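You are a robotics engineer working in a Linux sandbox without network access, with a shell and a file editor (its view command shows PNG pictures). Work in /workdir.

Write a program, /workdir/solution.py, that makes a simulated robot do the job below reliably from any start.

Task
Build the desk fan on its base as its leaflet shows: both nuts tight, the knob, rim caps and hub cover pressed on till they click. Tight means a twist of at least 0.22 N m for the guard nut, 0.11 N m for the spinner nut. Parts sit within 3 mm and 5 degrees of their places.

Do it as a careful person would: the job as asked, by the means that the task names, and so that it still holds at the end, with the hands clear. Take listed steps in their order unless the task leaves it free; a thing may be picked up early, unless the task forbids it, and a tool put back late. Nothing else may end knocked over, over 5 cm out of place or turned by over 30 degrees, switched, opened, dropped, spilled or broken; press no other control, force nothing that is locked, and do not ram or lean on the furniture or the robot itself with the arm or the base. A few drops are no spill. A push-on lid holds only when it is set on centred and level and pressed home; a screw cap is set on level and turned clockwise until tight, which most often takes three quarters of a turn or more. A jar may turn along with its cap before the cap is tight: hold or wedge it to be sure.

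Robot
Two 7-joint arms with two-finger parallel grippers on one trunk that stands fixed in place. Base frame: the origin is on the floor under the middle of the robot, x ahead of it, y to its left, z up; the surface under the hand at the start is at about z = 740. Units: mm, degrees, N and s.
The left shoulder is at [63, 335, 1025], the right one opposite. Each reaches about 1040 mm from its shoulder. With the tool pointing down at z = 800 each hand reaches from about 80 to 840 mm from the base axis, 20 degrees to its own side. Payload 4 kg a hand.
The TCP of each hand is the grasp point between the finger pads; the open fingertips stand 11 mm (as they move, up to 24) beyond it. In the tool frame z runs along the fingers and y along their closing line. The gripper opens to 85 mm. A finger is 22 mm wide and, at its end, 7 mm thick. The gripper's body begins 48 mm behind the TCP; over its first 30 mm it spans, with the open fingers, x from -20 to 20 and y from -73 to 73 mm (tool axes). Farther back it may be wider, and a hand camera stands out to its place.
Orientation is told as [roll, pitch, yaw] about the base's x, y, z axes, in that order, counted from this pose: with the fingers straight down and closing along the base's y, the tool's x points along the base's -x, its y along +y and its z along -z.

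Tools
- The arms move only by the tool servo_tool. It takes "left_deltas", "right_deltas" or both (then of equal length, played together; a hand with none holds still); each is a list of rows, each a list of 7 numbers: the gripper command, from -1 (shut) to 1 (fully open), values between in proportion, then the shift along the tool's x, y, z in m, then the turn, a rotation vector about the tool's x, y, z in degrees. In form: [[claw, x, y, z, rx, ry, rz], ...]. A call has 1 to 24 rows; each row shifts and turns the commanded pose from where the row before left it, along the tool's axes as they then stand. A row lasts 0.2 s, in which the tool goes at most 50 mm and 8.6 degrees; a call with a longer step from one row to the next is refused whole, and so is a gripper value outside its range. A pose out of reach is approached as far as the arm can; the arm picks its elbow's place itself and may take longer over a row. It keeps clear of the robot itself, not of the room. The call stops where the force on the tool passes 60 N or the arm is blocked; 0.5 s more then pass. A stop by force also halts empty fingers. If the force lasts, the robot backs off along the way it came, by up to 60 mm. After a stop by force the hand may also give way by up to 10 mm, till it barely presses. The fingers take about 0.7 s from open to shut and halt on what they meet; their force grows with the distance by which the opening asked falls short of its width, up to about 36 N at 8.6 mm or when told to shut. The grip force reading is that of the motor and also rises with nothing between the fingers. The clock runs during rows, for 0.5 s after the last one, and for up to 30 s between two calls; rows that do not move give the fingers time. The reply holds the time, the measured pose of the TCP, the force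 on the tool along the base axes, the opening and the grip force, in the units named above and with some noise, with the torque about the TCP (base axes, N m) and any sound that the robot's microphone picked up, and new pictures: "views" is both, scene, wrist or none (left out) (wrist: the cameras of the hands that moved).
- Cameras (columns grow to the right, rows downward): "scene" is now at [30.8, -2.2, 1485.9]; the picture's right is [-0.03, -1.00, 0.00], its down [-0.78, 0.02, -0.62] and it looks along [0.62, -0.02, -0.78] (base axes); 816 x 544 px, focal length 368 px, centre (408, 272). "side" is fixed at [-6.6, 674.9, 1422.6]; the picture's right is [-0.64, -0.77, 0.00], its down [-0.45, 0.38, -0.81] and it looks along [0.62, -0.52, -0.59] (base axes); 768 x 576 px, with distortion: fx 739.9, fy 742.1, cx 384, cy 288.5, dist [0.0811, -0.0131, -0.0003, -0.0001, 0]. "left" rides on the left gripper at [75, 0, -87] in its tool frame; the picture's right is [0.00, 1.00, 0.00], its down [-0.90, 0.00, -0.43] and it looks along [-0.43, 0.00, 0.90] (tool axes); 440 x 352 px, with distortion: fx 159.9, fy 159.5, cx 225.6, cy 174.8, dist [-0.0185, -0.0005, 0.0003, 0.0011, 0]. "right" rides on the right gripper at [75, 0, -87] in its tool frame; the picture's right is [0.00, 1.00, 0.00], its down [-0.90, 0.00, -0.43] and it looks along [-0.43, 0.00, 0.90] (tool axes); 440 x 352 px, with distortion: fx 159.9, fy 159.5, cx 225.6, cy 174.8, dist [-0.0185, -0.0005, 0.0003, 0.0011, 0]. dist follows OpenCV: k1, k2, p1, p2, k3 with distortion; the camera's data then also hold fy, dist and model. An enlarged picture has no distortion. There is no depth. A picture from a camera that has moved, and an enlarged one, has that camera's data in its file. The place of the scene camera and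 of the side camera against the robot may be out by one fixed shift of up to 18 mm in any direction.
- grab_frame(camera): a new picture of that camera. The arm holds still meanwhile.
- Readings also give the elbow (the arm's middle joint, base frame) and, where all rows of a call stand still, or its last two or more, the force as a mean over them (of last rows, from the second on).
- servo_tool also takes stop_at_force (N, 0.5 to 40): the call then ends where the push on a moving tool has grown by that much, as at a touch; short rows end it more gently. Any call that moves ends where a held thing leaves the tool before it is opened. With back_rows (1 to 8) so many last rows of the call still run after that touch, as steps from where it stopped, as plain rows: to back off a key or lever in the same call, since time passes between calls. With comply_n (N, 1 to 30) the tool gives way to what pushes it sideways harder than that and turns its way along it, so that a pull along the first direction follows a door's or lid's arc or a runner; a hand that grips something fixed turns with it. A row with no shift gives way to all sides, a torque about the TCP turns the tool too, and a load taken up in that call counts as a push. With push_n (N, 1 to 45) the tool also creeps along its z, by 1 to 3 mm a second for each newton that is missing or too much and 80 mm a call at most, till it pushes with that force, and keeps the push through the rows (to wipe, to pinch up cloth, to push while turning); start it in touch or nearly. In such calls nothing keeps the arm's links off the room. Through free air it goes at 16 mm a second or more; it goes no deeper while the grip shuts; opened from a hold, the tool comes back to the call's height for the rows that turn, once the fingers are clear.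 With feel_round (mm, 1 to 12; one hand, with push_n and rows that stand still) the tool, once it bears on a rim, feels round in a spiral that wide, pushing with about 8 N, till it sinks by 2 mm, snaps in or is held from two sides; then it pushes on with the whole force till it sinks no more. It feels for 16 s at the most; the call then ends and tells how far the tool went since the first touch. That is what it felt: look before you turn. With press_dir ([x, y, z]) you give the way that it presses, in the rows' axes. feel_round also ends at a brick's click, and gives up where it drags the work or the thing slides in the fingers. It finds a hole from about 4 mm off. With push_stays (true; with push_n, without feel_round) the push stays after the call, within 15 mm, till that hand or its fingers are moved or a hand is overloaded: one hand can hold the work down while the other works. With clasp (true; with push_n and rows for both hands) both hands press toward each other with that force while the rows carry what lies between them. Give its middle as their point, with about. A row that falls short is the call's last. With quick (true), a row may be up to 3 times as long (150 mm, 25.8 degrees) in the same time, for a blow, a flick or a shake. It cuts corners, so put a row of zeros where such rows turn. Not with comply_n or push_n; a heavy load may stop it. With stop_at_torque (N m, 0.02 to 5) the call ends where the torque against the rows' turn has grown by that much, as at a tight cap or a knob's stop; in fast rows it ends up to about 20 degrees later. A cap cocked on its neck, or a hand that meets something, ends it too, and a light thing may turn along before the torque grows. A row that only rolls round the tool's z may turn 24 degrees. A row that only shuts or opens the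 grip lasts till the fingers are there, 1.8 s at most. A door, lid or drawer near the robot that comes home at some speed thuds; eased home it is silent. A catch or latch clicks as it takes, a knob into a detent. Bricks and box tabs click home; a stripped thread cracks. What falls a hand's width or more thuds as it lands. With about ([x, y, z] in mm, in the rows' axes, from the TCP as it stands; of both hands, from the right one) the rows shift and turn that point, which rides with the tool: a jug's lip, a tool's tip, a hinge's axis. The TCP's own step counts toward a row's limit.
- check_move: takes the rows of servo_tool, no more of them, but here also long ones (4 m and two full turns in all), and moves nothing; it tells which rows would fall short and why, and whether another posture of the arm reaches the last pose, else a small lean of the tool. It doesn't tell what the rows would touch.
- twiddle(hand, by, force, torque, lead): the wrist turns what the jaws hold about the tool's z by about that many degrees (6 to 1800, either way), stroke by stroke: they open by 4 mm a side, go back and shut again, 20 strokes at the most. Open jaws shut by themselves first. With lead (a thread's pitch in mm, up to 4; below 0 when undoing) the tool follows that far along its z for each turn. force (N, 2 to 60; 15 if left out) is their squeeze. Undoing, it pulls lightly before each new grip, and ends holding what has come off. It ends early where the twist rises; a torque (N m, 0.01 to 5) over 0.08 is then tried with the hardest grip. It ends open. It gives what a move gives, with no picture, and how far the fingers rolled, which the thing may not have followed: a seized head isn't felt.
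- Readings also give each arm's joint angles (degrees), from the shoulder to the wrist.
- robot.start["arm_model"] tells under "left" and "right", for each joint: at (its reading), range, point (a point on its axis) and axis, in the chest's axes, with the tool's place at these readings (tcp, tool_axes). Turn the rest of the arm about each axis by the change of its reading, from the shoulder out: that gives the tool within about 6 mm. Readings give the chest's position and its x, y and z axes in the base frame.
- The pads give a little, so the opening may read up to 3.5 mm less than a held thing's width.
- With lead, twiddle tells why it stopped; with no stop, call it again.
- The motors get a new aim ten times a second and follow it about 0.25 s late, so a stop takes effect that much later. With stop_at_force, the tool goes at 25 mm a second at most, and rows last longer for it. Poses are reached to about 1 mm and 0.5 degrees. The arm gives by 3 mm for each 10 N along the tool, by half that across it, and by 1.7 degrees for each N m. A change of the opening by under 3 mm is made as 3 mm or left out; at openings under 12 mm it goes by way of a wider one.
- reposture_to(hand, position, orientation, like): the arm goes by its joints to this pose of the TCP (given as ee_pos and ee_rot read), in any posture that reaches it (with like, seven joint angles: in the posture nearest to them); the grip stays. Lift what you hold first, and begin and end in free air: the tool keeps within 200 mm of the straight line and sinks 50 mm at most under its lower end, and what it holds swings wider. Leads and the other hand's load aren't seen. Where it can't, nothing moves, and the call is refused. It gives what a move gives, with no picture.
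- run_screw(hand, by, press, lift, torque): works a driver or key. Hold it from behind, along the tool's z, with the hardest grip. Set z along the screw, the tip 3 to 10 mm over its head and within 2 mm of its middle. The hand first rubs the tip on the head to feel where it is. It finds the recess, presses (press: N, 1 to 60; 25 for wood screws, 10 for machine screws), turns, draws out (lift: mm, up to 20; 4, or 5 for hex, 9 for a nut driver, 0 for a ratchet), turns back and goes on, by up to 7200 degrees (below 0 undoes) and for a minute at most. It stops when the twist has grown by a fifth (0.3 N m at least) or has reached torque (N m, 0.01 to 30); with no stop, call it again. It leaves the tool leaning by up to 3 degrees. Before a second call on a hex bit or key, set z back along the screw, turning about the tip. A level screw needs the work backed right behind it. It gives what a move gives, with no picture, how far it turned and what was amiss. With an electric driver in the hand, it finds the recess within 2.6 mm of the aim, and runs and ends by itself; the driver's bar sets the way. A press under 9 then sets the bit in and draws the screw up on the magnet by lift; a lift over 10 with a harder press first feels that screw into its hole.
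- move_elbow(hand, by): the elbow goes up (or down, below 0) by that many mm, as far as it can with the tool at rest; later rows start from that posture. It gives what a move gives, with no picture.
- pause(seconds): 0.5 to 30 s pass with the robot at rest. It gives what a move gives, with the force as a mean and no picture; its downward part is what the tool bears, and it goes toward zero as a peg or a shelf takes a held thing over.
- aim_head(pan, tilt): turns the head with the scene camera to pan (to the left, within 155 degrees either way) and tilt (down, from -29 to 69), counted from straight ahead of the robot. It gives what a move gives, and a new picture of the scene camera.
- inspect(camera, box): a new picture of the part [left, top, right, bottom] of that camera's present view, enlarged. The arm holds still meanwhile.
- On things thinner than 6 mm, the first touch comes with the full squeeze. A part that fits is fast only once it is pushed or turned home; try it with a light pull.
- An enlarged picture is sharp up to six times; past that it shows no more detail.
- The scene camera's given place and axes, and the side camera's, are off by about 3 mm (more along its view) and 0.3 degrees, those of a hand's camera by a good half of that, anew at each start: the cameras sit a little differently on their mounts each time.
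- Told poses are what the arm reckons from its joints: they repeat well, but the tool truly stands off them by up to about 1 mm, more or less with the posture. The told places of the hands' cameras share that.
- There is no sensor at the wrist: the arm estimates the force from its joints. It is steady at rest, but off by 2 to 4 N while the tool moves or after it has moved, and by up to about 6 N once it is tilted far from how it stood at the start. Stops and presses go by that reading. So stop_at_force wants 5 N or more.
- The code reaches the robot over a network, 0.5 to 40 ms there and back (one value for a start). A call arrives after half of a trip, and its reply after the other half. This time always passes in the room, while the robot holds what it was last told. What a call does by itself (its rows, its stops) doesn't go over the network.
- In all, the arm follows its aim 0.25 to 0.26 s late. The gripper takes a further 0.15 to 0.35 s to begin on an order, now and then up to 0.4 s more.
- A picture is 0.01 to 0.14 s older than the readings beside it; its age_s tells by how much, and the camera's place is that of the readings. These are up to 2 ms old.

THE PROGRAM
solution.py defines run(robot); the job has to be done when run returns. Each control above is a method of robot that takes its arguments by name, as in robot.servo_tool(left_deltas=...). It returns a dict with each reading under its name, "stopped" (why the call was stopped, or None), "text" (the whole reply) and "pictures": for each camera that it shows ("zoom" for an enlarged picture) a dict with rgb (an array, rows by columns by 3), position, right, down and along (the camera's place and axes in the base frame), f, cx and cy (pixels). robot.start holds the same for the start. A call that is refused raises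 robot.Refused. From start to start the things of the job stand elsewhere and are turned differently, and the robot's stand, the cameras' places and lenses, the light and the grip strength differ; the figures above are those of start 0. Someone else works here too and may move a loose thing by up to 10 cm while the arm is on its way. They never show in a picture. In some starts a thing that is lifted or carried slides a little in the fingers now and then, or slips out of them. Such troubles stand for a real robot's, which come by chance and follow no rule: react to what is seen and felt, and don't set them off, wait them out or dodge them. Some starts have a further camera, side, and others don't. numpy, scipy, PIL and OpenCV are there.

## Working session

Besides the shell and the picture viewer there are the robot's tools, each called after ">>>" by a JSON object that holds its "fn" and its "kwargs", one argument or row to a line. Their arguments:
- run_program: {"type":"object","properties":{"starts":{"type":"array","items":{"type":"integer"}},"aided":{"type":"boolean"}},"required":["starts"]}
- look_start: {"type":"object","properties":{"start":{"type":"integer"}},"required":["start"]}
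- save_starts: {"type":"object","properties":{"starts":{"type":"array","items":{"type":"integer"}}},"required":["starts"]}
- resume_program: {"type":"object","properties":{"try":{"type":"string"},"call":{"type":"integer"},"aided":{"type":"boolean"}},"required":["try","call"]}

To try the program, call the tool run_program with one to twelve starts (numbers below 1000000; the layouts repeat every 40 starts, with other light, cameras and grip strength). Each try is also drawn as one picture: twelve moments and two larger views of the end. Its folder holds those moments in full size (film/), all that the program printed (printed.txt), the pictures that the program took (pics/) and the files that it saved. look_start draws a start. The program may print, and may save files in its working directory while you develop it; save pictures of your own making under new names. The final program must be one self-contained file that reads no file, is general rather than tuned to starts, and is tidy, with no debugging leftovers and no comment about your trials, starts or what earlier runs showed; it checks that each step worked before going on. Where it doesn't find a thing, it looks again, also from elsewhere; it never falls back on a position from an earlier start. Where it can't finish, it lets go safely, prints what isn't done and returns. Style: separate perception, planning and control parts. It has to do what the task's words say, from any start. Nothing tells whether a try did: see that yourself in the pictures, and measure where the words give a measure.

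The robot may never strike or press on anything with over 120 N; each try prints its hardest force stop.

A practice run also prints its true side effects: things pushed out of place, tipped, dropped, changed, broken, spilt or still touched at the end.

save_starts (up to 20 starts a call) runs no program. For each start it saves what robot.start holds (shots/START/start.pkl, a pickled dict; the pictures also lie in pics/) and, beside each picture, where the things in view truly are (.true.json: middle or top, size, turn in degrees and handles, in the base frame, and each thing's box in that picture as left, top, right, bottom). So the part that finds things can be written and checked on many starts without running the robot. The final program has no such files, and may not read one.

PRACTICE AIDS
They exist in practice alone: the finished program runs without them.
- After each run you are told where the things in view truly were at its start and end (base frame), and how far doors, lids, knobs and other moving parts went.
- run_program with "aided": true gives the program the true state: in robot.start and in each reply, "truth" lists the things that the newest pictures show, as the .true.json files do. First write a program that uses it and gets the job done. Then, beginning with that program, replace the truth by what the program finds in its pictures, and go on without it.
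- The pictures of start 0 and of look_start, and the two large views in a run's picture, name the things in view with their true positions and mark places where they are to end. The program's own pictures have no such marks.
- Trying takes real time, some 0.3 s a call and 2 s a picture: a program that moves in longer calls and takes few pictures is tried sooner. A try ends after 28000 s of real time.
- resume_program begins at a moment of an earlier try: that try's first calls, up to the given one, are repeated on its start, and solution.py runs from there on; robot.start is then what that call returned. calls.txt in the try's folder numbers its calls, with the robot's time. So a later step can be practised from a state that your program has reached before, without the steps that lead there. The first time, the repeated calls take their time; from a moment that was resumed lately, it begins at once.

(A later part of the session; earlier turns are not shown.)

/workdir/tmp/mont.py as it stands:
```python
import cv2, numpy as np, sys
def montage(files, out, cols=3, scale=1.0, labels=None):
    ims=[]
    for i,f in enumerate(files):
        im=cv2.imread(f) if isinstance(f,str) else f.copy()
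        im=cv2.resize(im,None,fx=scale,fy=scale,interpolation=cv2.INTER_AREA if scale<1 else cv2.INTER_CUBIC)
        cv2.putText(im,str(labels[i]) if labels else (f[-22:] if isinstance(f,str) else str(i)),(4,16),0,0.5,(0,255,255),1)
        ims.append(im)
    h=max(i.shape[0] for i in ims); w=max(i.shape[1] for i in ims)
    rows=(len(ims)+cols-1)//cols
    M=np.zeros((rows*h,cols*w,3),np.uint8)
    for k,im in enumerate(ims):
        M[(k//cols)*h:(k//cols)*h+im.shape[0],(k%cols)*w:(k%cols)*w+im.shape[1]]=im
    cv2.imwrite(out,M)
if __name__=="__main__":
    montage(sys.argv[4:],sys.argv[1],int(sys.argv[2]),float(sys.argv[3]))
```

>>> {"fn": "run_program", "kwargs": {
  "starts": [1,4,8,2,14,18,20,25,27,28],
  "aided": true
}}

```text
start 1: the program ran to its end; ended at 795 s after 373 calls; force stops 0; side effects: none; picture: runs/029_start1/film.png
truly, at the start (base frame, mm): desk fan base middle [611.0, 68.0, 818.0], turned -83.0 degrees; pegged fan guard middle [619.0, 277.0, 770.0], turned -87.0 degrees; fan propeller middle [561.0, -136.0, 757.0], turned -89.0 degrees; domed fan guard middle [662.0, -283.0, 767.0], turned -89.0 degrees; guard nut middle [665.0, 420.0, 750.0], turned -87.0 degrees; spinner nut middle [596.0, 416.0, 751.0], turned -87.0 degrees; rim cap middle [482.0, 354.0, 751.0], turned -87.0 degrees; rim cap middle [485.0, 304.0, 751.0], turned -87.0 degrees; rim cap middle [488.0, 254.0, 751.0], turned -87.0 degrees; rim cap middle [490.0, 204.0, 751.0], turned -87.0 degrees; hub cover middle [533.0, -302.0, 752.0], turned 40.0 degrees; fan speed knob middle [492.0, 528.0, 748.0], turned -92.0 degrees; fan nuts tray middle [586.0, 315.0, 745.0], turned -87.0 degrees; fan blade tray middle [617.0, -212.0, 745.0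], turned -89.0 degrees
truly, at the end (base frame, mm): desk fan base middle [389.0, 19.0, 818.0], turned -83.0 degrees; pegged fan guard middle [420.0, 22.0, 866.0], turned -83.0 degrees; fan propeller middle [425.0, 16.0, 874.0], turned -53.0 degrees; domed fan guard middle [419.0, 22.0, 899.0], turned -83.0 degrees; guard nut middle [420.0, 22.0, 851.0], turned 172.0 degrees; spinner nut middle [420.0, 22.0, 895.0], turned -138.0 degrees; rim cap middle [349.0, 78.0, 890.0], turned -138.0 degrees; rim cap middle [476.0, 93.0, 890.0], turned -27.0 degrees; rim cap middle [491.0, -33.0, 890.0], turned -109.0 degrees; rim cap middle [364.0, -48.0, 890.0], turned 157.0 degrees; hub cover middle [419.0, 22.0, 919.0], turned 84.0 degrees; fan speed knob middle [316.0, 10.0, 776.0], turned -155.0 degrees; stock card middle [90.0, -567.0, 851.0], turned -176.0 degrees; fan nuts tray middle [586.0, 315.0, 745.0], turned -87.0 degrees

start 4: the program ran to its end; ended at 1054 s after 546 calls; force stops 0; side effects: none; picture: runs/029_start4/film.png
truly, at the start (base frame, mm): desk fan base middle [633.0, 71.0, 818.0], turned -78.0 degrees; pegged fan guard middle [621.0, 281.0, 770.0], turned -90.0 degrees; fan propeller middle [533.0, -135.0, 757.0], turned -78.0 degrees; domed fan guard middle [635.0, -308.0, 767.0], turned -89.0 degrees; guard nut middle [675.0, 421.0, 750.0], turned -90.0 degrees; spinner nut middle [605.0, 421.0, 751.0], turned -90.0 degrees; rim cap middle [488.0, 365.0, 751.0], turned -90.0 degrees; rim cap middle [489.0, 315.0, 751.0], turned -90.0 degrees; rim cap middle [489.0, 265.0, 751.0], turned -90.0 degrees; rim cap middle [489.0, 215.0, 751.0], turned -90.0 degrees; hub cover middle [509.0, -356.0, 752.0],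 turned 177.0 degrees; fan speed knob middle [474.0, 527.0, 748.0], turned 132.0 degrees; fan blade tray middle [591.0, -236.0, 745.0], turned -89.0 degrees; fan nuts tray middle [591.0, 321.0, 745.0], turned -90.0 degrees; desk fan leaflet middle [863.0, -219.0, 873.0], turned -92.0 degrees
truly, at the end (base frame, mm): desk fan base middle [384.0, 30.0, 818.0], turned -78.0 degrees; pegged fan guard middle [414.0, 37.0, 866.0], turned -78.0 degrees; fan propeller middle [418.0, 29.0, 874.0], turned -66.0 degrees; domed fan guard middle [414.0, 37.0, 899.0], turned -78.0 degrees; guard nut middle [414.0, 37.0, 851.0], turned -178.0 degrees; spinner nut middle [414.0, 37.0, 895.0], turned -123.0 degrees; rim cap middle [463.0, 112.0, 890.0], turned -37.0 degrees; rim cap middle [490.0, -12.0, 890.0], turned -120.0 degrees; rim cap middle [365.0, -39.0, 890.0], turned 159.0 degrees; rim cap middle [382.0, 5.0, 917.0], turned 147.0 degrees; hub cover middle [509.0, -356.0, 752.0], turned 177.0 degrees; fan speed knob middle [311.0, 15.0, 776.0], turned 69.0 degrees; stock card middle [90.0, -567.0, 851.0], turned -176.0 degrees; fan nuts tray middle [591.0, 321.0, 745.0], turned -90.0 degrees
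Trouble: the left arm was stopped: stopped in row 14 (left hand): the held thing left the tool; the commanded 
Trouble: no rim cap is in sight.
Trouble: no rim cap is in sight.
Trouble: no rim cap is in sight.
Trouble: no rim cap is in sight.
Trouble: no rim cap is in sight.
Trouble: no rim cap is in sight.
Trouble: no rim cap is in sight.
Trouble: no rim cap is in sight.
Not done: rim cap, hub cover.

start 8: the program ran to its end; ended at 878 s after 417 calls; force stops 0; side effects: none; picture: runs/029_start8/film.png
truly, at the start (base frame, mm): desk fan base middle [531.0, 65.0, 818.0], turned -98.0 degrees; pegged fan guard middle [630.0, 274.0, 770.0], turned -88.0 degrees; fan propeller middle [357.0, -138.0, 753.0], turned -150.0 degrees; domed fan guard middle [630.0, -141.0, 767.0], turned -174.0 degrees; guard nut middle [679.0, 416.0, 750.0], turned -88.0 degrees; spinner nut middle [609.0, 413.0, 751.0], turned -88.0 degrees; rim cap middle [495.0, 354.0, 751.0], turned -88.0 degrees; rim cap middle [497.0, 304.0, 751.0], turned -88.0 degrees; rim cap middle [499.0, 254.0, 751.0], turned -88.0 degrees; rim cap middle [501.0, 204.0, 751.0], turned -88.0 degrees; hub cover middle [493.0, -350.0, 752.0], turned 165.0 degrees; fan speed knob middle [468.0, 437.0, 752.0], turned 53.0 degrees; fan nuts tray middle [598.0, 313.0, 745.0], turned -88.0 degrees; fan blade tray middle [611.0, -205.0, 745.0], turned -90.0 degrees
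truly, at the end (base frame, mm): desk fan base middle [346.0, 58.0, 818.0], turned -102.0 degrees; pegged fan guard middle [376.0, 52.0, 866.0], turned -101.0 degrees; fan propeller middle [371.0, 46.0, 874.0], turned -133.0 degrees; domed fan guard middle [377.0, 51.0, 899.0], turned -101.0 degrees; guard nut middle [376.0, 52.0, 851.0], turned -142.0 degrees; spinner nut middle [376.0, 52.0, 895.0], turned -154.0 degrees; rim cap middle [326.0, 126.0, 890.0], turned -143.0 degrees; rim cap middle [451.0, 102.0, 890.0], turned -42.0 degrees; rim cap middle [427.0, -23.0, 890.0], turned -127.0 degrees; rim cap middle [302.0, 1.0, 890.0], turned -43.0 degrees; hub cover middle [377.0, 51.0, 919.0], turned -140.0 degrees; fan speed knob middle [274.0, 73.0, 776.0], turned -14.0 degrees; stock card middle [90.0, -567.0, 851.0], turned -176.0 degrees; fan nuts tray middle [598.0, 313.0, 745.0], turned -88.0 degrees
Trouble: the pegged guard is not on its seat.

start 2: the program ran to its end; ended at 1217 s after 569 calls; force stops 0; side effects: none; picture: runs/029_start2/film.png
truly, at the start (base frame, mm): desk fan base middle [679.0, 25.0, 818.0], turned -97.0 degrees; pegged fan guard middle [691.0, 235.0, 770.0], turned -90.0 degrees; fan propeller middle [486.0, -182.0, 757.0], turned 36.0 degrees; domed fan guard middle [685.0, -359.0, 767.0], turned -91.0 degrees; guard nut middle [746.0, 375.0, 750.0], turned -90.0 degrees; spinner nut middle [676.0, 375.0, 751.0], turned -90.0 degrees; rim cap middle [559.0, 320.0, 751.0], turned -90.0 degrees; rim cap middle [559.0, 270.0, 751.0], turned -90.0 degrees; rim cap middle [559.0, 220.0, 751.0], turned -90.0 degrees; rim cap middle [559.0, 170.0, 751.0], turned -90.0 degrees; hub cover middle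 [554.0, -393.0, 752.0], turned -39.0 degrees; fan speed knob middle [586.0, 485.0, 748.0], turned 10.0 degrees; fan nuts tray middle [661.0, 275.0, 745.0], turned -90.0 degrees; fan blade tray middle [644.0, -286.0, 745.0], turned -91.0 degrees
truly, at the end (base frame, mm): desk fan base middle [423.0, 18.0, 818.0], turned -99.0 degrees; pegged fan guard middle [453.0, 13.0, 866.0], turned -100.0 degrees; fan propeller middle [457.0, 19.0, 874.0], turned 57.0 degrees; domed fan guard middle [454.0, 12.0, 899.0], turned -10.0 degrees; guard nut middle [453.0, 13.0, 851.0], turned -142.0 degrees; spinner nut middle [453.0, 13.0, 895.0], turned -136.0 degrees; rim cap middle [358.0, 202.0, 748.0], turned 150.0 degrees; rim cap middle [527.0, 64.0, 890.0], turned -49.0 degrees; rim cap middle [504.0, -61.0, 890.0], turned -130.0 degrees; rim cap middle [379.0, -38.0, 890.0], turned -40.0 degrees; hub cover middle [554.0, -393.0, 752.0], turned -39.0 degrees; fan speed knob middle [350.0, 30.0, 776.0], turned -57.0 degrees; stock card middle [140.0, -617.0, 851.0], turned -176.0 degrees
Trouble: the left arm was stopped: stopped in row 7 (left hand): the held thing left the tool; the commanded p
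Trouble: the rim cap does not go onto its seat.
Trouble: the rim cap is not felt on its seat.
Trouble: the rim cap is not seen in the fingers.
Trouble: the rim cap is not seen in the fingers.
Trouble: the rim cap is not where it was.
Trouble: the rim cap is not seen in the fingers.
Trouble: the rim cap is not seen in the fingers.
Not done: rim cap, hub cover.

start 14: the program ran to its end; ended at 1133 s after 510 calls; force stops 0; side effects: none; picture: runs/029_start14/film.png
truly, at the start (base frame, mm): desk fan base middle [630.0, 20.0, 818.0], turned -77.0 degrees; pegged fan guard middle [641.0, 235.0, 770.0], turned -90.0 degrees; fan propeller middle [536.0, -199.0, 757.0], turned -83.0 degrees; domed fan guard middle [652.0, -335.0, 767.0], turned -83.0 degrees; guard nut middle [696.0, 375.0, 750.0], turned -90.0 degrees; spinner nut middle [626.0, 375.0, 751.0], turned -90.0 degrees; rim cap middle [509.0, 320.0, 751.0], turned -90.0 degrees; rim cap middle [509.0, 270.0, 751.0], turned -90.0 degrees; rim cap middle [509.0, 220.0, 751.0], turned -90.0 degrees; rim cap middle [509.0, 170.0, 751.0], turned -90.0 degrees; hub cover middle [464.0, -314.0, 753.0], turned 7.0 degrees; fan speed knob middle [526.0, 475.0, 748.0], turned -107.0 degrees; fan nuts tray middle [611.0, 275.0, 745.0], turned -90.0 degrees; fan blade tray middle [601.0, -269.0, 745.0], turned -83.0 degrees
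truly, at the end (base frame, mm): desk fan base middle [431.0, -20.0, 818.0], turned -77.0 degrees; pegged fan guard middle [461.0, -13.0, 866.0], turned -77.0 degrees; fan propeller middle [465.0, -20.0, 874.0], turned -61.0 degrees; domed fan guard middle [461.0, -13.0, 899.0], turned -77.0 degrees; guard nut middle [462.0, -13.0, 851.0], turned -136.0 degrees; spinner nut middle [462.0, -13.0, 895.0], turned -135.0 degrees; rim cap middle [385.0, 35.0, 890.0], turned -110.0 degrees; rim cap middle [509.0, 63.0, 890.0], turned -27.0 degrees; rim cap middle [537.0, -61.0, 890.0], turned -108.0 degrees; rim cap middle [413.0, -90.0, 890.0], turned 175.0 degrees; hub cover middle [521.0, -341.0, 804.0], turned 48.0 degrees; fan speed knob middle [359.0, -36.0, 776.0], turned -154.0 degrees; stock card middle [90.0, -617.0, 851.0], turned -176.0 degrees; fan blade tray middle [592.0, -220.0, 832.0], turned -38.0 degrees
Trouble: the left arm was stopped: stopped in row 7 (left hand): the held thing left the tool; the commanded p
Trouble: the fingers did not get the knob.
Trouble: the spinner nut is not on its seat.
Trouble: the right arm was stopped: stopped in row 14 (right hand): the held thing left the tool; the commande
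Trouble: the hub cover is not where it was.
Trouble: the hub cover is not where it was.
Trouble: the hub cover is not where it was.
Trouble: the hub cover is not where it was.
Trouble: the hub cover is not where it was.
Trouble: the hub cover is not where it was.
Trouble: the hub cover is not where it was.
Not done: hub cover.

start 18: the program ran to its end; ended at 788 s after 371 calls; force stops 0; side effects: none; picture: runs/029_start18/film.png
truly, at the start (base frame, mm): desk fan base middle [626.0, -69.0, 818.0], turned -84.0 degrees; pegged fan guard middle [691.0, 135.0, 770.0], turned -90.0 degrees; fan propeller middle [586.0, -323.0, 757.0], turned -89.0 degrees; domed fan guard middle [686.0, -471.0, 767.0], turned -89.0 degrees; guard nut middle [746.0, 275.0, 750.0], turned -90.0 degrees; spinner nut middle [676.0, 275.0, 751.0], turned -90.0 degrees; rim cap middle [559.0, 220.0, 751.0], turned -90.0 degrees; rim cap middle [559.0, 170.0, 751.0], turned -90.0 degrees; rim cap middle [559.0, 120.0, 751.0], turned -90.0 degrees; rim cap middle [559.0, 70.0, 751.0], turned -90.0 degrees; hub cover middle [527.0, -491.0, 752.0], turned 12.0 degrees; fan speed knob middle [526.0, 382.0, 748.0], turned 102.0 degrees; fan nuts tray middle [661.0, 175.0, 745.0], turned -90.0 degrees; fan blade tray middle [642.0, -399.0, 745.0], turned -89.0 degrees
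truly, at the end (base frame, mm): desk fan base middle [416.0, -99.0, 818.0], turned -84.0 degrees; pegged fan guard middle [447.0, -96.0, 866.0], turned -84.0 degrees; fan propeller middle [452.0, -101.0, 874.0], turned -49.0 degrees; domed fan guard middle [446.0, -96.0, 899.0], turned -84.0 degrees; guard nut middle [447.0, -96.0, 851.0], turned -142.0 degrees; spinner nut middle [447.0, -96.0, 895.0], turned -133.0 degrees; rim cap middle [377.0, -39.0, 890.0], turned -115.0 degrees; rim cap middle [504.0, -26.0, 890.0], turned -18.0 degrees; rim cap middle [517.0, -153.0, 890.0], turned -111.0 degrees; rim cap middle [390.0, -166.0, 890.0], turned 157.0 degrees; hub cover middle [446.0, -96.0, 919.0], turned 61.0 degrees; fan speed knob middle [343.0, -106.0, 776.0], turned 54.0 degrees; stock card middle [140.0, -717.0, 851.0], turned -176.0 degrees; fan blade tray middle [642.0, -399.0, 745.0], turned -89.0 degrees

start 20: the program ran to its end; ended at 868 s after 413 calls; force stops 0; side effects: none; picture: runs/029_start20/film.png
truly, at the start (base frame, mm): desk fan base middle [660.0, -67.0, 818.0], turned 86.0 degrees; pegged fan guard middle [668.0, 140.0, 770.0], turned -87.0 degrees; fan propeller middle [489.0, -353.0, 755.0], turned 158.0 degrees; domed fan guard middle [674.0, -453.0, 767.0], turned -168.0 degrees; guard nut middle [715.0, 283.0, 750.0], turned -87.0 degrees; spinner nut middle [645.0, 279.0, 751.0], turned -87.0 degrees; rim cap middle [531.0, 218.0, 751.0], turned -87.0 degrees; rim cap middle [534.0, 168.0, 751.0], turned -87.0 degrees; rim cap middle [537.0, 118.0, 751.0], turned -87.0 degrees; rim cap middle [539.0, 68.0, 751.0], turned -87.0 degrees; hub cover middle [677.0, -306.0, 752.0], turned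 -171.0 degrees; fan speed knob middle [533.0, 403.0, 748.0], turned -164.0 degrees; fan nuts tray middle [636.0, 178.0, 745.0], turned -87.0 degrees
truly, at the end (base frame, mm): desk fan base middle [469.0, -98.0, 818.0], turned 88.0 degrees; pegged fan guard middle [437.0, -97.0, 866.0], turned -92.0 degrees; fan propeller middle [430.0, -99.0, 874.0], turned -168.0 degrees; domed fan guard middle [438.0, -97.0, 899.0], turned -92.0 degrees; guard nut middle [438.0, -97.0, 851.0], turned -124.0 degrees; spinner nut middle [438.0, -97.0, 895.0], turned -131.0 degrees; rim cap middle [498.0, -163.0, 890.0], turned -113.0 degrees; rim cap middle [371.0, -158.0, 890.0], turned 148.0 degrees; rim cap middle [376.0, -31.0, 890.0], turned -115.0 degrees; rim cap middle [503.0, -36.0, 890.0], turned -29.0 degrees; hub cover middle [438.0, -97.0, 919.0], turned -149.0 degrees; fan speed knob middle [542.0, -101.0, 776.0], turned 134.0 degrees; stock card middle [140.0, -717.0, 851.0], turned -176.0 degrees; fan blade tray middle [658.0, -397.0, 745.0], turned -94.0 degrees
Trouble: the pegged guard is not where it was.

start 25: the program ran to its end; ended at 831 s after 384 calls; force stops 0; side effects: none; picture: runs/029_start25/film.png
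truly, at the start (base frame, mm): desk fan base middle [572.0, 44.0, 818.0], turned -89.0 degrees; pegged fan guard middle [608.0, 278.0, 770.0], turned -85.0 degrees; fan propeller middle [532.0, -195.0, 757.0], turned -85.0 degrees; domed fan guard middle [642.0, -335.0, 767.0], turned -85.0 degrees; guard nut middle [651.0, 422.0, 750.0], turned -85.0 degrees; spinner nut middle [581.0, 416.0, 751.0], turned -85.0 degrees; rim cap middle [469.0, 352.0, 751.0], turned -85.0 degrees; rim cap middle [473.0, 302.0, 751.0], turned -85.0 degrees; rim cap middle [477.0, 252.0, 751.0], turned -85.0 degrees; rim cap middle [481.0, 202.0, 751.0], turned -85.0 degrees; hub cover middle [506.0, -420.0, 752.0], turned -120.0 degrees; fan speed knob middle [471.0, 425.0, 752.0], turned 19.0 degrees; fan nuts tray middle [574.0, 315.0, 745.0], turned -85.0 degrees; fan blade tray middle [593.0, -267.0, 745.0], turned -85.0 degrees
truly, at the end (base frame, mm): desk fan base middle [492.0, 17.0, 818.0], turned -90.0 degrees; pegged fan guard middle [523.0, 18.0, 866.0], turned -89.0 degrees; fan propeller middle [525.0, 10.0, 874.0], turned -74.0 degrees; domed fan guard middle [523.0, 18.0, 899.0], turned 0.0 degrees; guard nut middle [523.0, 18.0, 851.0], turned -132.0 degrees; spinner nut middle [523.0, 18.0, 895.0], turned -113.0 degrees; rim cap middle [459.0, 81.0, 890.0], turned -137.0 degrees; rim cap middle [586.0, 82.0, 890.0], turned -39.0 degrees; rim cap middle [587.0, -45.0, 890.0], turned -123.0 degrees; rim cap middle [460.0, -47.0, 890.0], turned -25.0 degrees; hub cover middle [523.0, 18.0, 919.0], turned -3.0 degrees; fan speed knob middle [418.0, 17.0, 776.0], turned -119.0 degrees; stock card middle [90.0, -617.0, 851.0], turned -176.0 degrees; fan nuts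 tray middle [574.0, 315.0, 745.0], turned -85.0 degrees
Trouble: the pegged guard is not where it was.

start 27: the program ran to its end; ended at 784 s after 370 calls; force stops 0; side effects: none; picture: runs/029_start27/film.png
truly, at the start (base frame, mm): desk fan base middle [685.0, -79.0, 818.0], turned -98.0 degrees; pegged fan guard middle [711.0, 131.0, 770.0], turned -88.0 degrees; fan propeller middle [658.0, -295.0, 757.0], turned -92.0 degrees; domed fan guard middle [751.0, -447.0, 767.0], turned -92.0 degrees; guard nut middle [762.0, 272.0, 750.0], turned -88.0 degrees; spinner nut middle [692.0, 270.0, 751.0], turned -88.0 degrees; rim cap middle [577.0, 212.0, 751.0], turned -88.0 degrees; rim cap middle [578.0, 162.0, 751.0], turned -88.0 degrees; rim cap middle [579.0, 112.0, 751.0], turned -88.0 degrees; rim cap middle [581.0, 62.0, 751.0], turned -88.0 degrees; hub cover middle [591.0, -424.0, 752.0], turned -41.0 degrees; fan speed knob middle [633.0, 376.0, 748.0], turned 63.0 degrees; fan nuts tray middle [680.0, 170.0, 745.0], turned -88.0 degrees; fan blade tray middle [711.0, -374.0, 745.0], turned -92.0 degrees
truly, at the end (base frame, mm): desk fan base middle [436.0, -78.0, 818.0], turned -98.0 degrees; pegged fan guard middle [466.0, -82.0, 866.0], turned -98.0 degrees; fan propeller middle [470.0, -89.0, 874.0], turned -62.0 degrees; domed fan guard middle [467.0, -82.0, 899.0], turned -8.0 degrees; guard nut middle [466.0, -82.0, 851.0], turned -134.0 degrees; spinner nut middle [466.0, -82.0, 895.0], turned -141.0 degrees; rim cap middle [413.0, -10.0, 890.0], turned -131.0 degrees; rim cap middle [539.0, -29.0, 890.0], turned -34.0 degrees; rim cap middle [520.0, -155.0, 890.0], turned -119.0 degrees; rim cap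 middle [394.0, -136.0, 890.0], turned -24.0 degrees; hub cover middle [467.0, -82.0, 919.0], turned 5.0 degrees; fan speed knob middle [362.0, -68.0, 776.0], turned 65.0 degrees; stock card middle [190.0, -717.0, 851.0], turned -176.0 degrees

start 28: the program ran to its end; ended at 800 s after 376 calls; force stops 0; side effects: none; picture: runs/029_start28/film.png
truly, at the start (base frame, mm): desk fan base middle [575.0, 78.0, 818.0], turned -99.0 degrees; pegged fan guard middle [641.0, 285.0, 770.0], turned -90.0 degrees; fan propeller middle [555.0, -125.0, 757.0], turned -93.0 degrees; domed fan guard middle [646.0, -278.0, 767.0], turned -93.0 degrees; guard nut middle [696.0, 425.0, 750.0], turned -90.0 degrees; spinner nut middle [626.0, 425.0, 751.0], turned -90.0 degrees; rim cap middle [509.0, 370.0, 751.0], turned -90.0 degrees; rim cap middle [509.0, 320.0, 751.0], turned -90.0 degrees; rim cap middle [509.0, 270.0, 751.0], turned -90.0 degrees; rim cap middle [509.0, 220.0, 751.0], turned -90.0 degrees; hub cover middle [497.0, -344.0, 752.0], turned 30.0 degrees; fan speed knob middle [501.0, 532.0, 748.0], turned 94.0 degrees; fan nuts tray middle [611.0, 325.0, 745.0], turned -90.0 degrees; fan blade tray middle [607.0, -204.0, 745.0], turned -93.0 degrees
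truly, at the end (base frame, mm): desk fan base middle [396.0, 50.0, 818.0], turned -99.0 degrees; pegged fan guard middle [427.0, 45.0, 866.0], turned -99.0 degrees; fan propeller middle [430.0, 38.0, 874.0], turned -65.0 degrees; domed fan guard middle [427.0, 45.0, 899.0], turned -9.0 degrees; guard nut middle [427.0, 45.0, 851.0], turned -146.0 degrees; spinner nut middle [427.0, 45.0, 895.0], turned -126.0 degrees; rim cap middle [374.0, 118.0, 890.0], turned -148.0 degrees; rim cap middle [500.0, 97.0, 890.0], turned -50.0 degrees; rim cap middle [479.0, -28.0, 890.0], turned -143.0 degrees; rim cap middle [354.0, -8.0, 890.0], turned -30.0 degrees; hub cover middle [427.0, 45.0, 919.0], turned 81.0 degrees; fan speed knob middle [323.0, 62.0, 776.0], turned 39.0 degrees; stock card middle [90.0, -567.0, 851.0], turned -176.0 degrees; fan nuts tray middle [611.0, 325.0, 745.0], turned -90.0 degrees
```

```bash
cd /workdir
for s in 4 2 14; do echo == $s; grep -B9 -A3 "held thing left" runs/029_start$s/trace.txt | grep -v ">>> Trouble" | sed 's/ cpu .*//; s/  */ /g; s/\[ /[/g; s/_locate//; s/; the commanded[^|]*//' | cut -c1-190; done
```

```text
== 4
[576.7 #249] o054_seated_domed_guard [415.4 37.8 876.4] yaw -168.1 tilt 0.1 s 0.76 moved [-0.1 0.9 0.2] err [1.4 0.8 0.4] yaw -0.1
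[576.7 #249] >>> Fitted the domed guard.
[580.5 #250] take left rim cap 
[584.0 #252] (move repeated) left [488.2 210.5 985. ] [0.2 -0.2 -0.3] [13. 22. -3. 91. 1. 67. 3.]
[584.0 #253] o055_rim_cap [489.6 214.5 744. ] yaw -4.5 tilt 0.0 s 0.94 moved [5.6 2.5 -0. ] err [0.6 -0.5 -0. ]
[587.4 #255] o056_rim_cap [489.8 214.4 744. ] yaw -4.5 tilt 0.0 s 0.99 moved [0.1 -0.2 -0. ] err [0.8 -0.6 -0. ]
[592.5 #257] lowered left touch False at [0.2 -0.3 -0.4] F [-0.7 2.4 0.1] foot 
[593.6 #258] gripped [494.4 212.9 770.8] [-0.2 0. 165.6] w 14.9 wrist 2 grasp [-4.8 -0. 26.8]
[595.5 #259] put_on left rim cap
[600.3 #261] servo_tool left stopped in row 14 (left hand): the held thing left the tool| p [365.4 -38. 984.8] F [-1.6 1.4 -1.8] w 0.0
[600.3 #261] MOVE FAILED left [363.5 -42.4 985. ] [1.9 4.4 -0.2] [31. 29. -31. 84. 15. 71. 58.] w 0.0
[600.3 #261] free_hands
[606.1 #263] survey
[607.1 #266] o057_base [411.2 34.2 740. ] yaw -168.0 tilt 0.0 s 0.84 moved [-4.1 -2.4 0. ] err [-3.1 -2.3 0. ] yaw -0.0
== 2
[746.4 #337] push left [-1.6 1.1 19.7] p [525.2 64.8 920.6]
[749.3 #339] >>> Fitted the rim cap.
[749.3 #339] take left rim cap 
[753.8 #342] (move repeated) left [549.5 320. 985. ] [0. -0.2 0.3] [2. 27. 2. 82. -1. 71. -0.]
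[753.8 #343] o071_rim_cap [559. 319.6 744. ] yaw 4.8 tilt 0.0 s 0.88 moved [5. -0.4 -0. ] err [-0. -0.4 -0. ]
[757.4 #345] o072_rim_cap [559.4 319.5 744. ] yaw 3.5 tilt 0.0 s 0.96 moved [0.4 -0.1 -0. ] err [0.4 -0.5 -0. ]
[763.3 #347] lowered left touch False at [-0.1 0.1 1. ] F [1.5 -3.9 -0.3] foot 
[764.5 #348] gripped [555. 320. 772.2] [-0.1 0. 175.2] w 14.7 wrist -4 grasp [4.5 0. 28.2]
[766.4 #349] put_on left rim cap
[770.7 #351] servo_tool left stopped in row 7 (left hand): the held thing left the tool| p [411.7 110.2 984.5] F [0.1 -0.2 1. ] w 0.0
[770.7 #351] MOVE FAILED left [396.7 86.6 985. ] [15. 23.6 -0.5] [21. 19. -15. 96. 6. 65. 11.] w 0.0
[770.7 #351] free_hands
[774.5 #353] survey
[775.6 #356] o073_base [451.3 11.4 739.7] yaw 172.9 tilt 0.1 s 0.83 moved [-1.9 0.3 0. ] err [-1.5 -0.8 -0.3] yaw -0.1
== 14
[20.7 #11] true [('fan speed', [526.0, 475.0, 748.0], 0)]
[20.7 #11] head mount [-13. 2.7 -0.9]
[20.7 #11] draw_base_near
[20.7 #11] take left base
[32.7 #14] o003_base [658.9 27. 740. ] yaw -167.2 tilt 0.0 s 0.91 moved [-1.3 0.4 -0. ] err [-1.3 -0. -0. ] yaw -0.2
[34.5 #16] o004_base [659. 27. 740.] yaw -167.3 tilt 0.0 s 0.94 moved [0.2 0.1 -0. ] err [-1.2 0.1 -0. ] yaw -0.3
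[40.1 #18] lowered left touch False at [-0. 0.3 -0.5] F [-0.1 0.3 1. ] foot 
[41.3 #19] gripped [659.2 26.8 868.6] [-0.3 0. 22.6] w 27.7 wrist -120 grasp [0.1 0. 128.6]
[43.6 #21] (move repeated) left [659. 27.1 878.2] [-0.4 0.1 -0.7] [18. 62. -29. 40. 26. 82. 120.]
[45.4 #22] servo_tool left stopped in row 7 (left hand): the held thing left the tool| p [599. 14.7 881.4] F [0. 0.2 0.2] w 0.0
[45.4 #22] MOVE FAILED left [450. -13.3 877.9] [149. 28. 3.5] [18. 54. -30. 57. 25. 74. 114.] w 0.0
[45.4 #22] free_hands
[54.6 #25] survey
[55.6 #28] o005_base [609. 17.4 740. ] yaw -167.7 tilt 0.0 s 0.31 moved [10.4 3.2 0. ] err [-30.3 -6. 0. ] yaw 0.3
--
[937.6 #419] servo_tool left None snap | p [385.6 34. 920.5] F [-4.6 6.1 26.7] w 0.0
[937.6 #419] push left [-4.6 6.1 26.7] p [385.6 34. 920.5]
[940.5 #421] >>> Fitted the rim cap.
[944.4 #423] take right hub cover 
[946.2 #425] o096_hub_cover [463.4 -313.2 744. ] yaw 3.0 tilt 0.0 s 0.89 moved [3.4 0.8 0. ] err [-0.6 0.8 -1. ]
[949.6 #427] o097_hub_cover [463.5 -313.7 744. ] yaw 5.0 tilt 0.0 s 0.95 moved [0.1 -0.5 0. ] err [-0.5 0.3 -1. ]
[954.8 #429] lowered right touch False at [0.3 -0.4 -0.4] F [1. 0.6 1.8] foot 
[956.7 #430] gripped [463.7 -313.9 768.8] [-0.3 0.1 133.1] w 41.6 wrist -58 grasp [-0.3 0. 24.8]
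[958.6 #431] set_down right
[967.7 #434] servo_tool right stopped in row 14 (right hand): the held thing left the tool| p [521. -299.8 834.3] F [1.4 1.8 5.5] w 0.0
[967.7 #434] MOVE FAILED right [520.3 -300. 808.8] [0.7 0.2 25.5] [-8. 37. -18. 100. 15. 45. -17.] w 0.0
[967.7 #434] free_hands
[974.1 #437] (move repeated) right [521. -299.8 985. ] [-0.1 -0.2 -0.8] [-11. 25. -21. 88. 9. 68. -12.]
[976.0 #438] survey
```

View /workdir/runs/029_start14/film.png

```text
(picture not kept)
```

```bash
cd /workdir && ls runs/029_start14/pics | tail -50 | head -20; ls runs/029_start14/film; python3 tmp/mont.py tmp/m.png 3 1.2 runs/029_start14/o09[67]*.jpg $(ls runs/029_start14/o*hub_cover*.jpg | sed -n '3,6p')
```

```text
516_zoom.json
516_zoom.png
518_scene.json
518_scene.png
519_zoom.json
519_zoom.png
520_zoom.json
520_zoom.png
522_zoom.json
522_zoom.png
524_zoom.json
524_zoom.png
526_zoom.json
526_zoom.png
528_scene.json
528_scene.png
529_zoom.json
529_zoom.png
530_zoom.json
530_zoom.png
00_0s.png
01_45s.png
02_103s.png
03_148s.png
04_208s.png
05_293s.png
06_489s.png
07_688s.png
08_846s.png
09_977s.png
10_1064s.png
11_1133s.png
```

View /workdir/tmp/m.png

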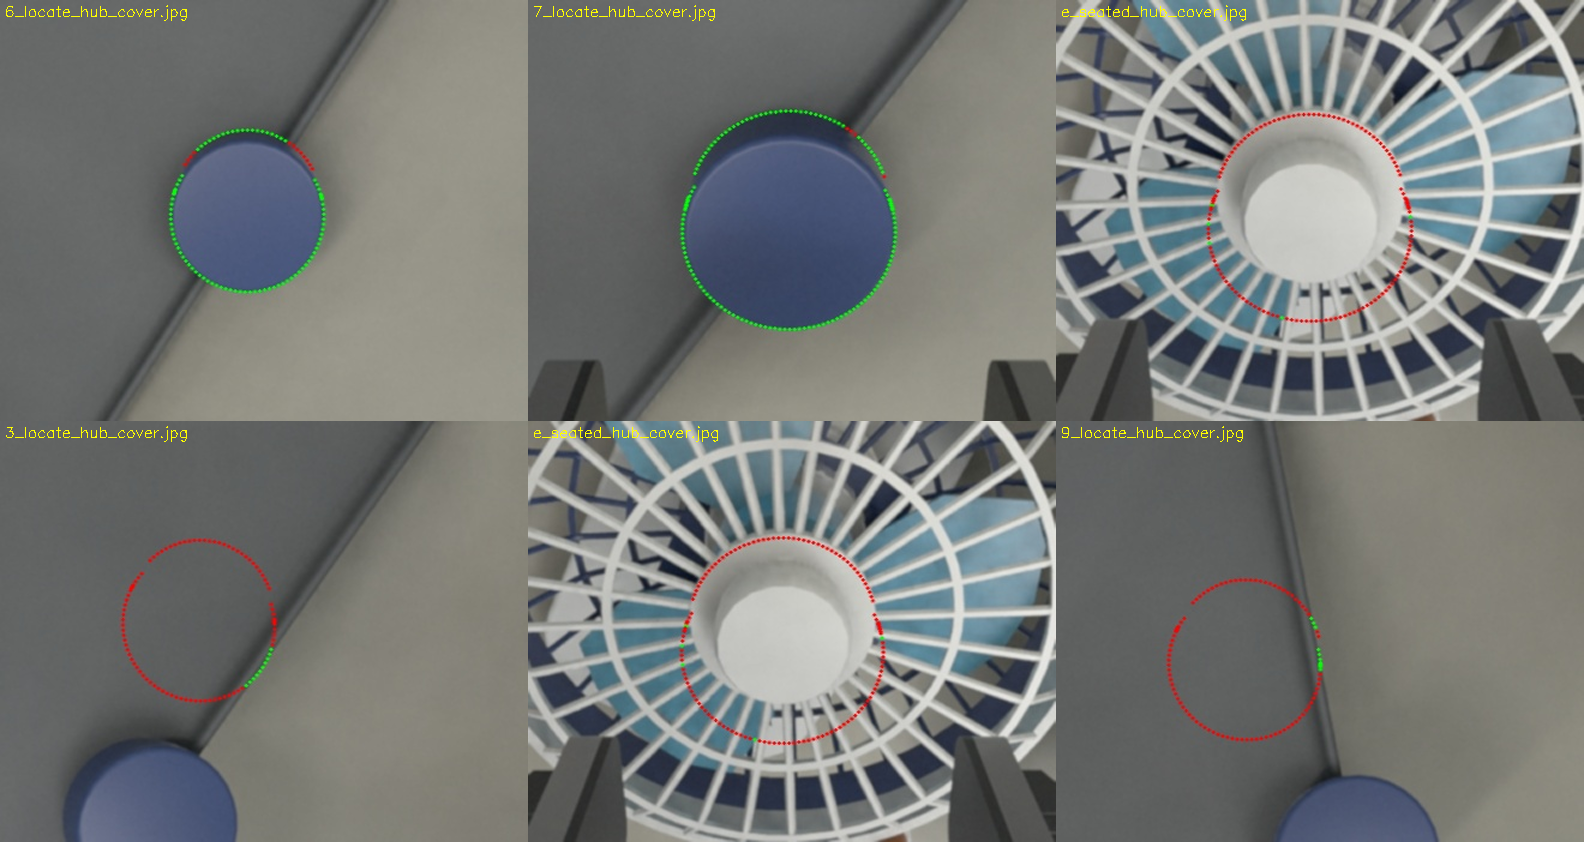

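```bash
cd /workdir && sed -n '/held thing left/,$p' runs/029_start2/trace.txt | grep "rim_cap\|true \|Trouble\|lowered\|FELT\|gripped" | sed 's/ cpu .*//; s/  */ /g; s/\[ /[/g; s/_locate//; s/; the commanded[^|]*//' | cut -c1-230 | head -24; python3 tmp/mont.py tmp/m.png 3 1.1 $(ls runs/029_start2/o*rim_cap.jpg | awk -F'/o' '$2+0>73' | head -9)
```

```text
[770.7 #351] >>> Trouble: the left arm was stopped: stopped in row 7 (left hand): the held thing left the tool
[775.6 #356] true [('rim cap', [321.0, 161.0, 747.0], 180), ('rim cap', [525.0, 66.0, 890.0], 0), ('rim cap', [507.0, -60.0, 890.0], 0), ('rim cap', [381.0, -42.0, 890.0], 0)]
[792.0 #362] o077_seated_rim_cap [399.7 82.8 882.2] yaw 126.8 tilt 0.0 s 0.00 moved [0. 0. 0.] err [18.7 124.8 0.2]
[795.4 #365] o078_rim_cap [320.5 160.2 740. ] yaw 2.8 tilt 0.0 s 0.88 moved [6.5 0.2 -0. ] err [-0.5 -0.8 -0. ] TRUETILT 180
[798.9 #367] o079_rim_cap [320.6 160.2 740. ] yaw 2.8 tilt 0.0 s 0.98 moved [0.1 0. 0. ] err [-0.4 -0.8 0. ] TRUETILT 180
[804.2 #369] lowered left touch False at [0.2 -0.1 -0.3] F [1. -0.2 1.6] foot 
[805.4 #370] gripped [316.3 160.8 766.9] [-0.1 -0.1 172.8] w 14.7 wrist 36 grasp [4.4 0. 26.9]
[814.1 #376] o081_held_rim_cap [399.7 82.2 913.7] yaw 128.6 tilt 0.2 s 1.00 moved [0.3 -0.6 -0. ] err [-0.3 -0.8 -0.3] TRUETILT 178
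[818.6 #379] lowered left touch True at [0.7 -0.4 11.9] F [1. -1.6 0.9] foot [400.5 82.1 151.9]
[835.8 #380] FELT ROUND left foot [400.3 78.2 151.6] [4.1 -0.3 8.3] ['the left tool went since the first touch: [-0.4, -3.6, 0.0]']
[836.8 #381] lowered left touch True at [-1. -0.1 11.9] F [0.5 -0.4 0.2] foot [399.3 78. 151.7]
[841.8 #386] o084_held_rim_cap [398.1 82.8 913.8] yaw 130.1 tilt 0.3 s 1.00 moved [-0.3 0.3 -0. ] err [0.1 -0.2 -0.2] TRUETILT 179
[846.3 #389] lowered left touch True at [0.1 -0.2 12. ] F [-1.7 -1.7 2.7] foot [399.7 81.8 151.9]
[863.4 #390] FELT ROUND left foot [396.7 81.8 151.6] [1.4 -4.1 8.6] ['the left tool went since the first touch: [-3.2, 0.3, 0.0]']
[864.5 #391] lowered left touch True at [-1.2 1.1 11.7] F [0.9 -2.1 0.4] foot [395.4 82.9 151.5]
[866.5 #392] >>> Trouble: the rim cap does not go onto its seat.
[875.1 #395] lowered left touch True at [-0.2 0.7 6. ] F [-0.3 -1.5 3.5] foot [359.7 200.7 -0. ]
[885.1 #402] true [('rim cap', [360.0, 201.0, 747.0], 180), ('rim cap', [525.0, 66.0, 890.0], 0), ('rim cap', [507.0, -60.0, 890.0], 0), ('rim cap', [381.0, -42.0, 890.0], 0)]
[902.2 #407] o090_seated_rim_cap [401.3 81.4 883. ] yaw 126.9 tilt 0.0 s 0.05 moved [1.6 -0.5 0.8] err [-123.7 15.4 1. ]
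[905.0 #410] o091_rim_cap [359.4 200.9 740. ] yaw 2.8 tilt 0.0 s 0.92 moved [7.4 0.9 -0. ] err [-0.6 -0.1 -0. ] TRUETILT 180
[908.5 #412] o092_rim_cap [359.6 200.6 740. ] yaw 3.1 tilt 0.0 s 0.96 moved [0.2 -0.3 -0. ] err [-0.4 -0.4 -0. ] TRUETILT 180
[913.9 #414] lowered left touch False at [0. -0.1 -0.5] F [1.2 -1. 2.4] foot 
[915.0 #415] gripped [355.6 202.5 766.7] [0.1 -0.1 152.5] w 14.7 wrist 5 grasp [4.5 -0. 26.7]
[922.5 #421] o094_held_rim_cap [400. 82.2 913.9] yaw 128.6 tilt 0.3 s 1.00 moved [-0.1 -0.1 -0. ] err [0. -0.8 -0.1] TRUETILT 180
```

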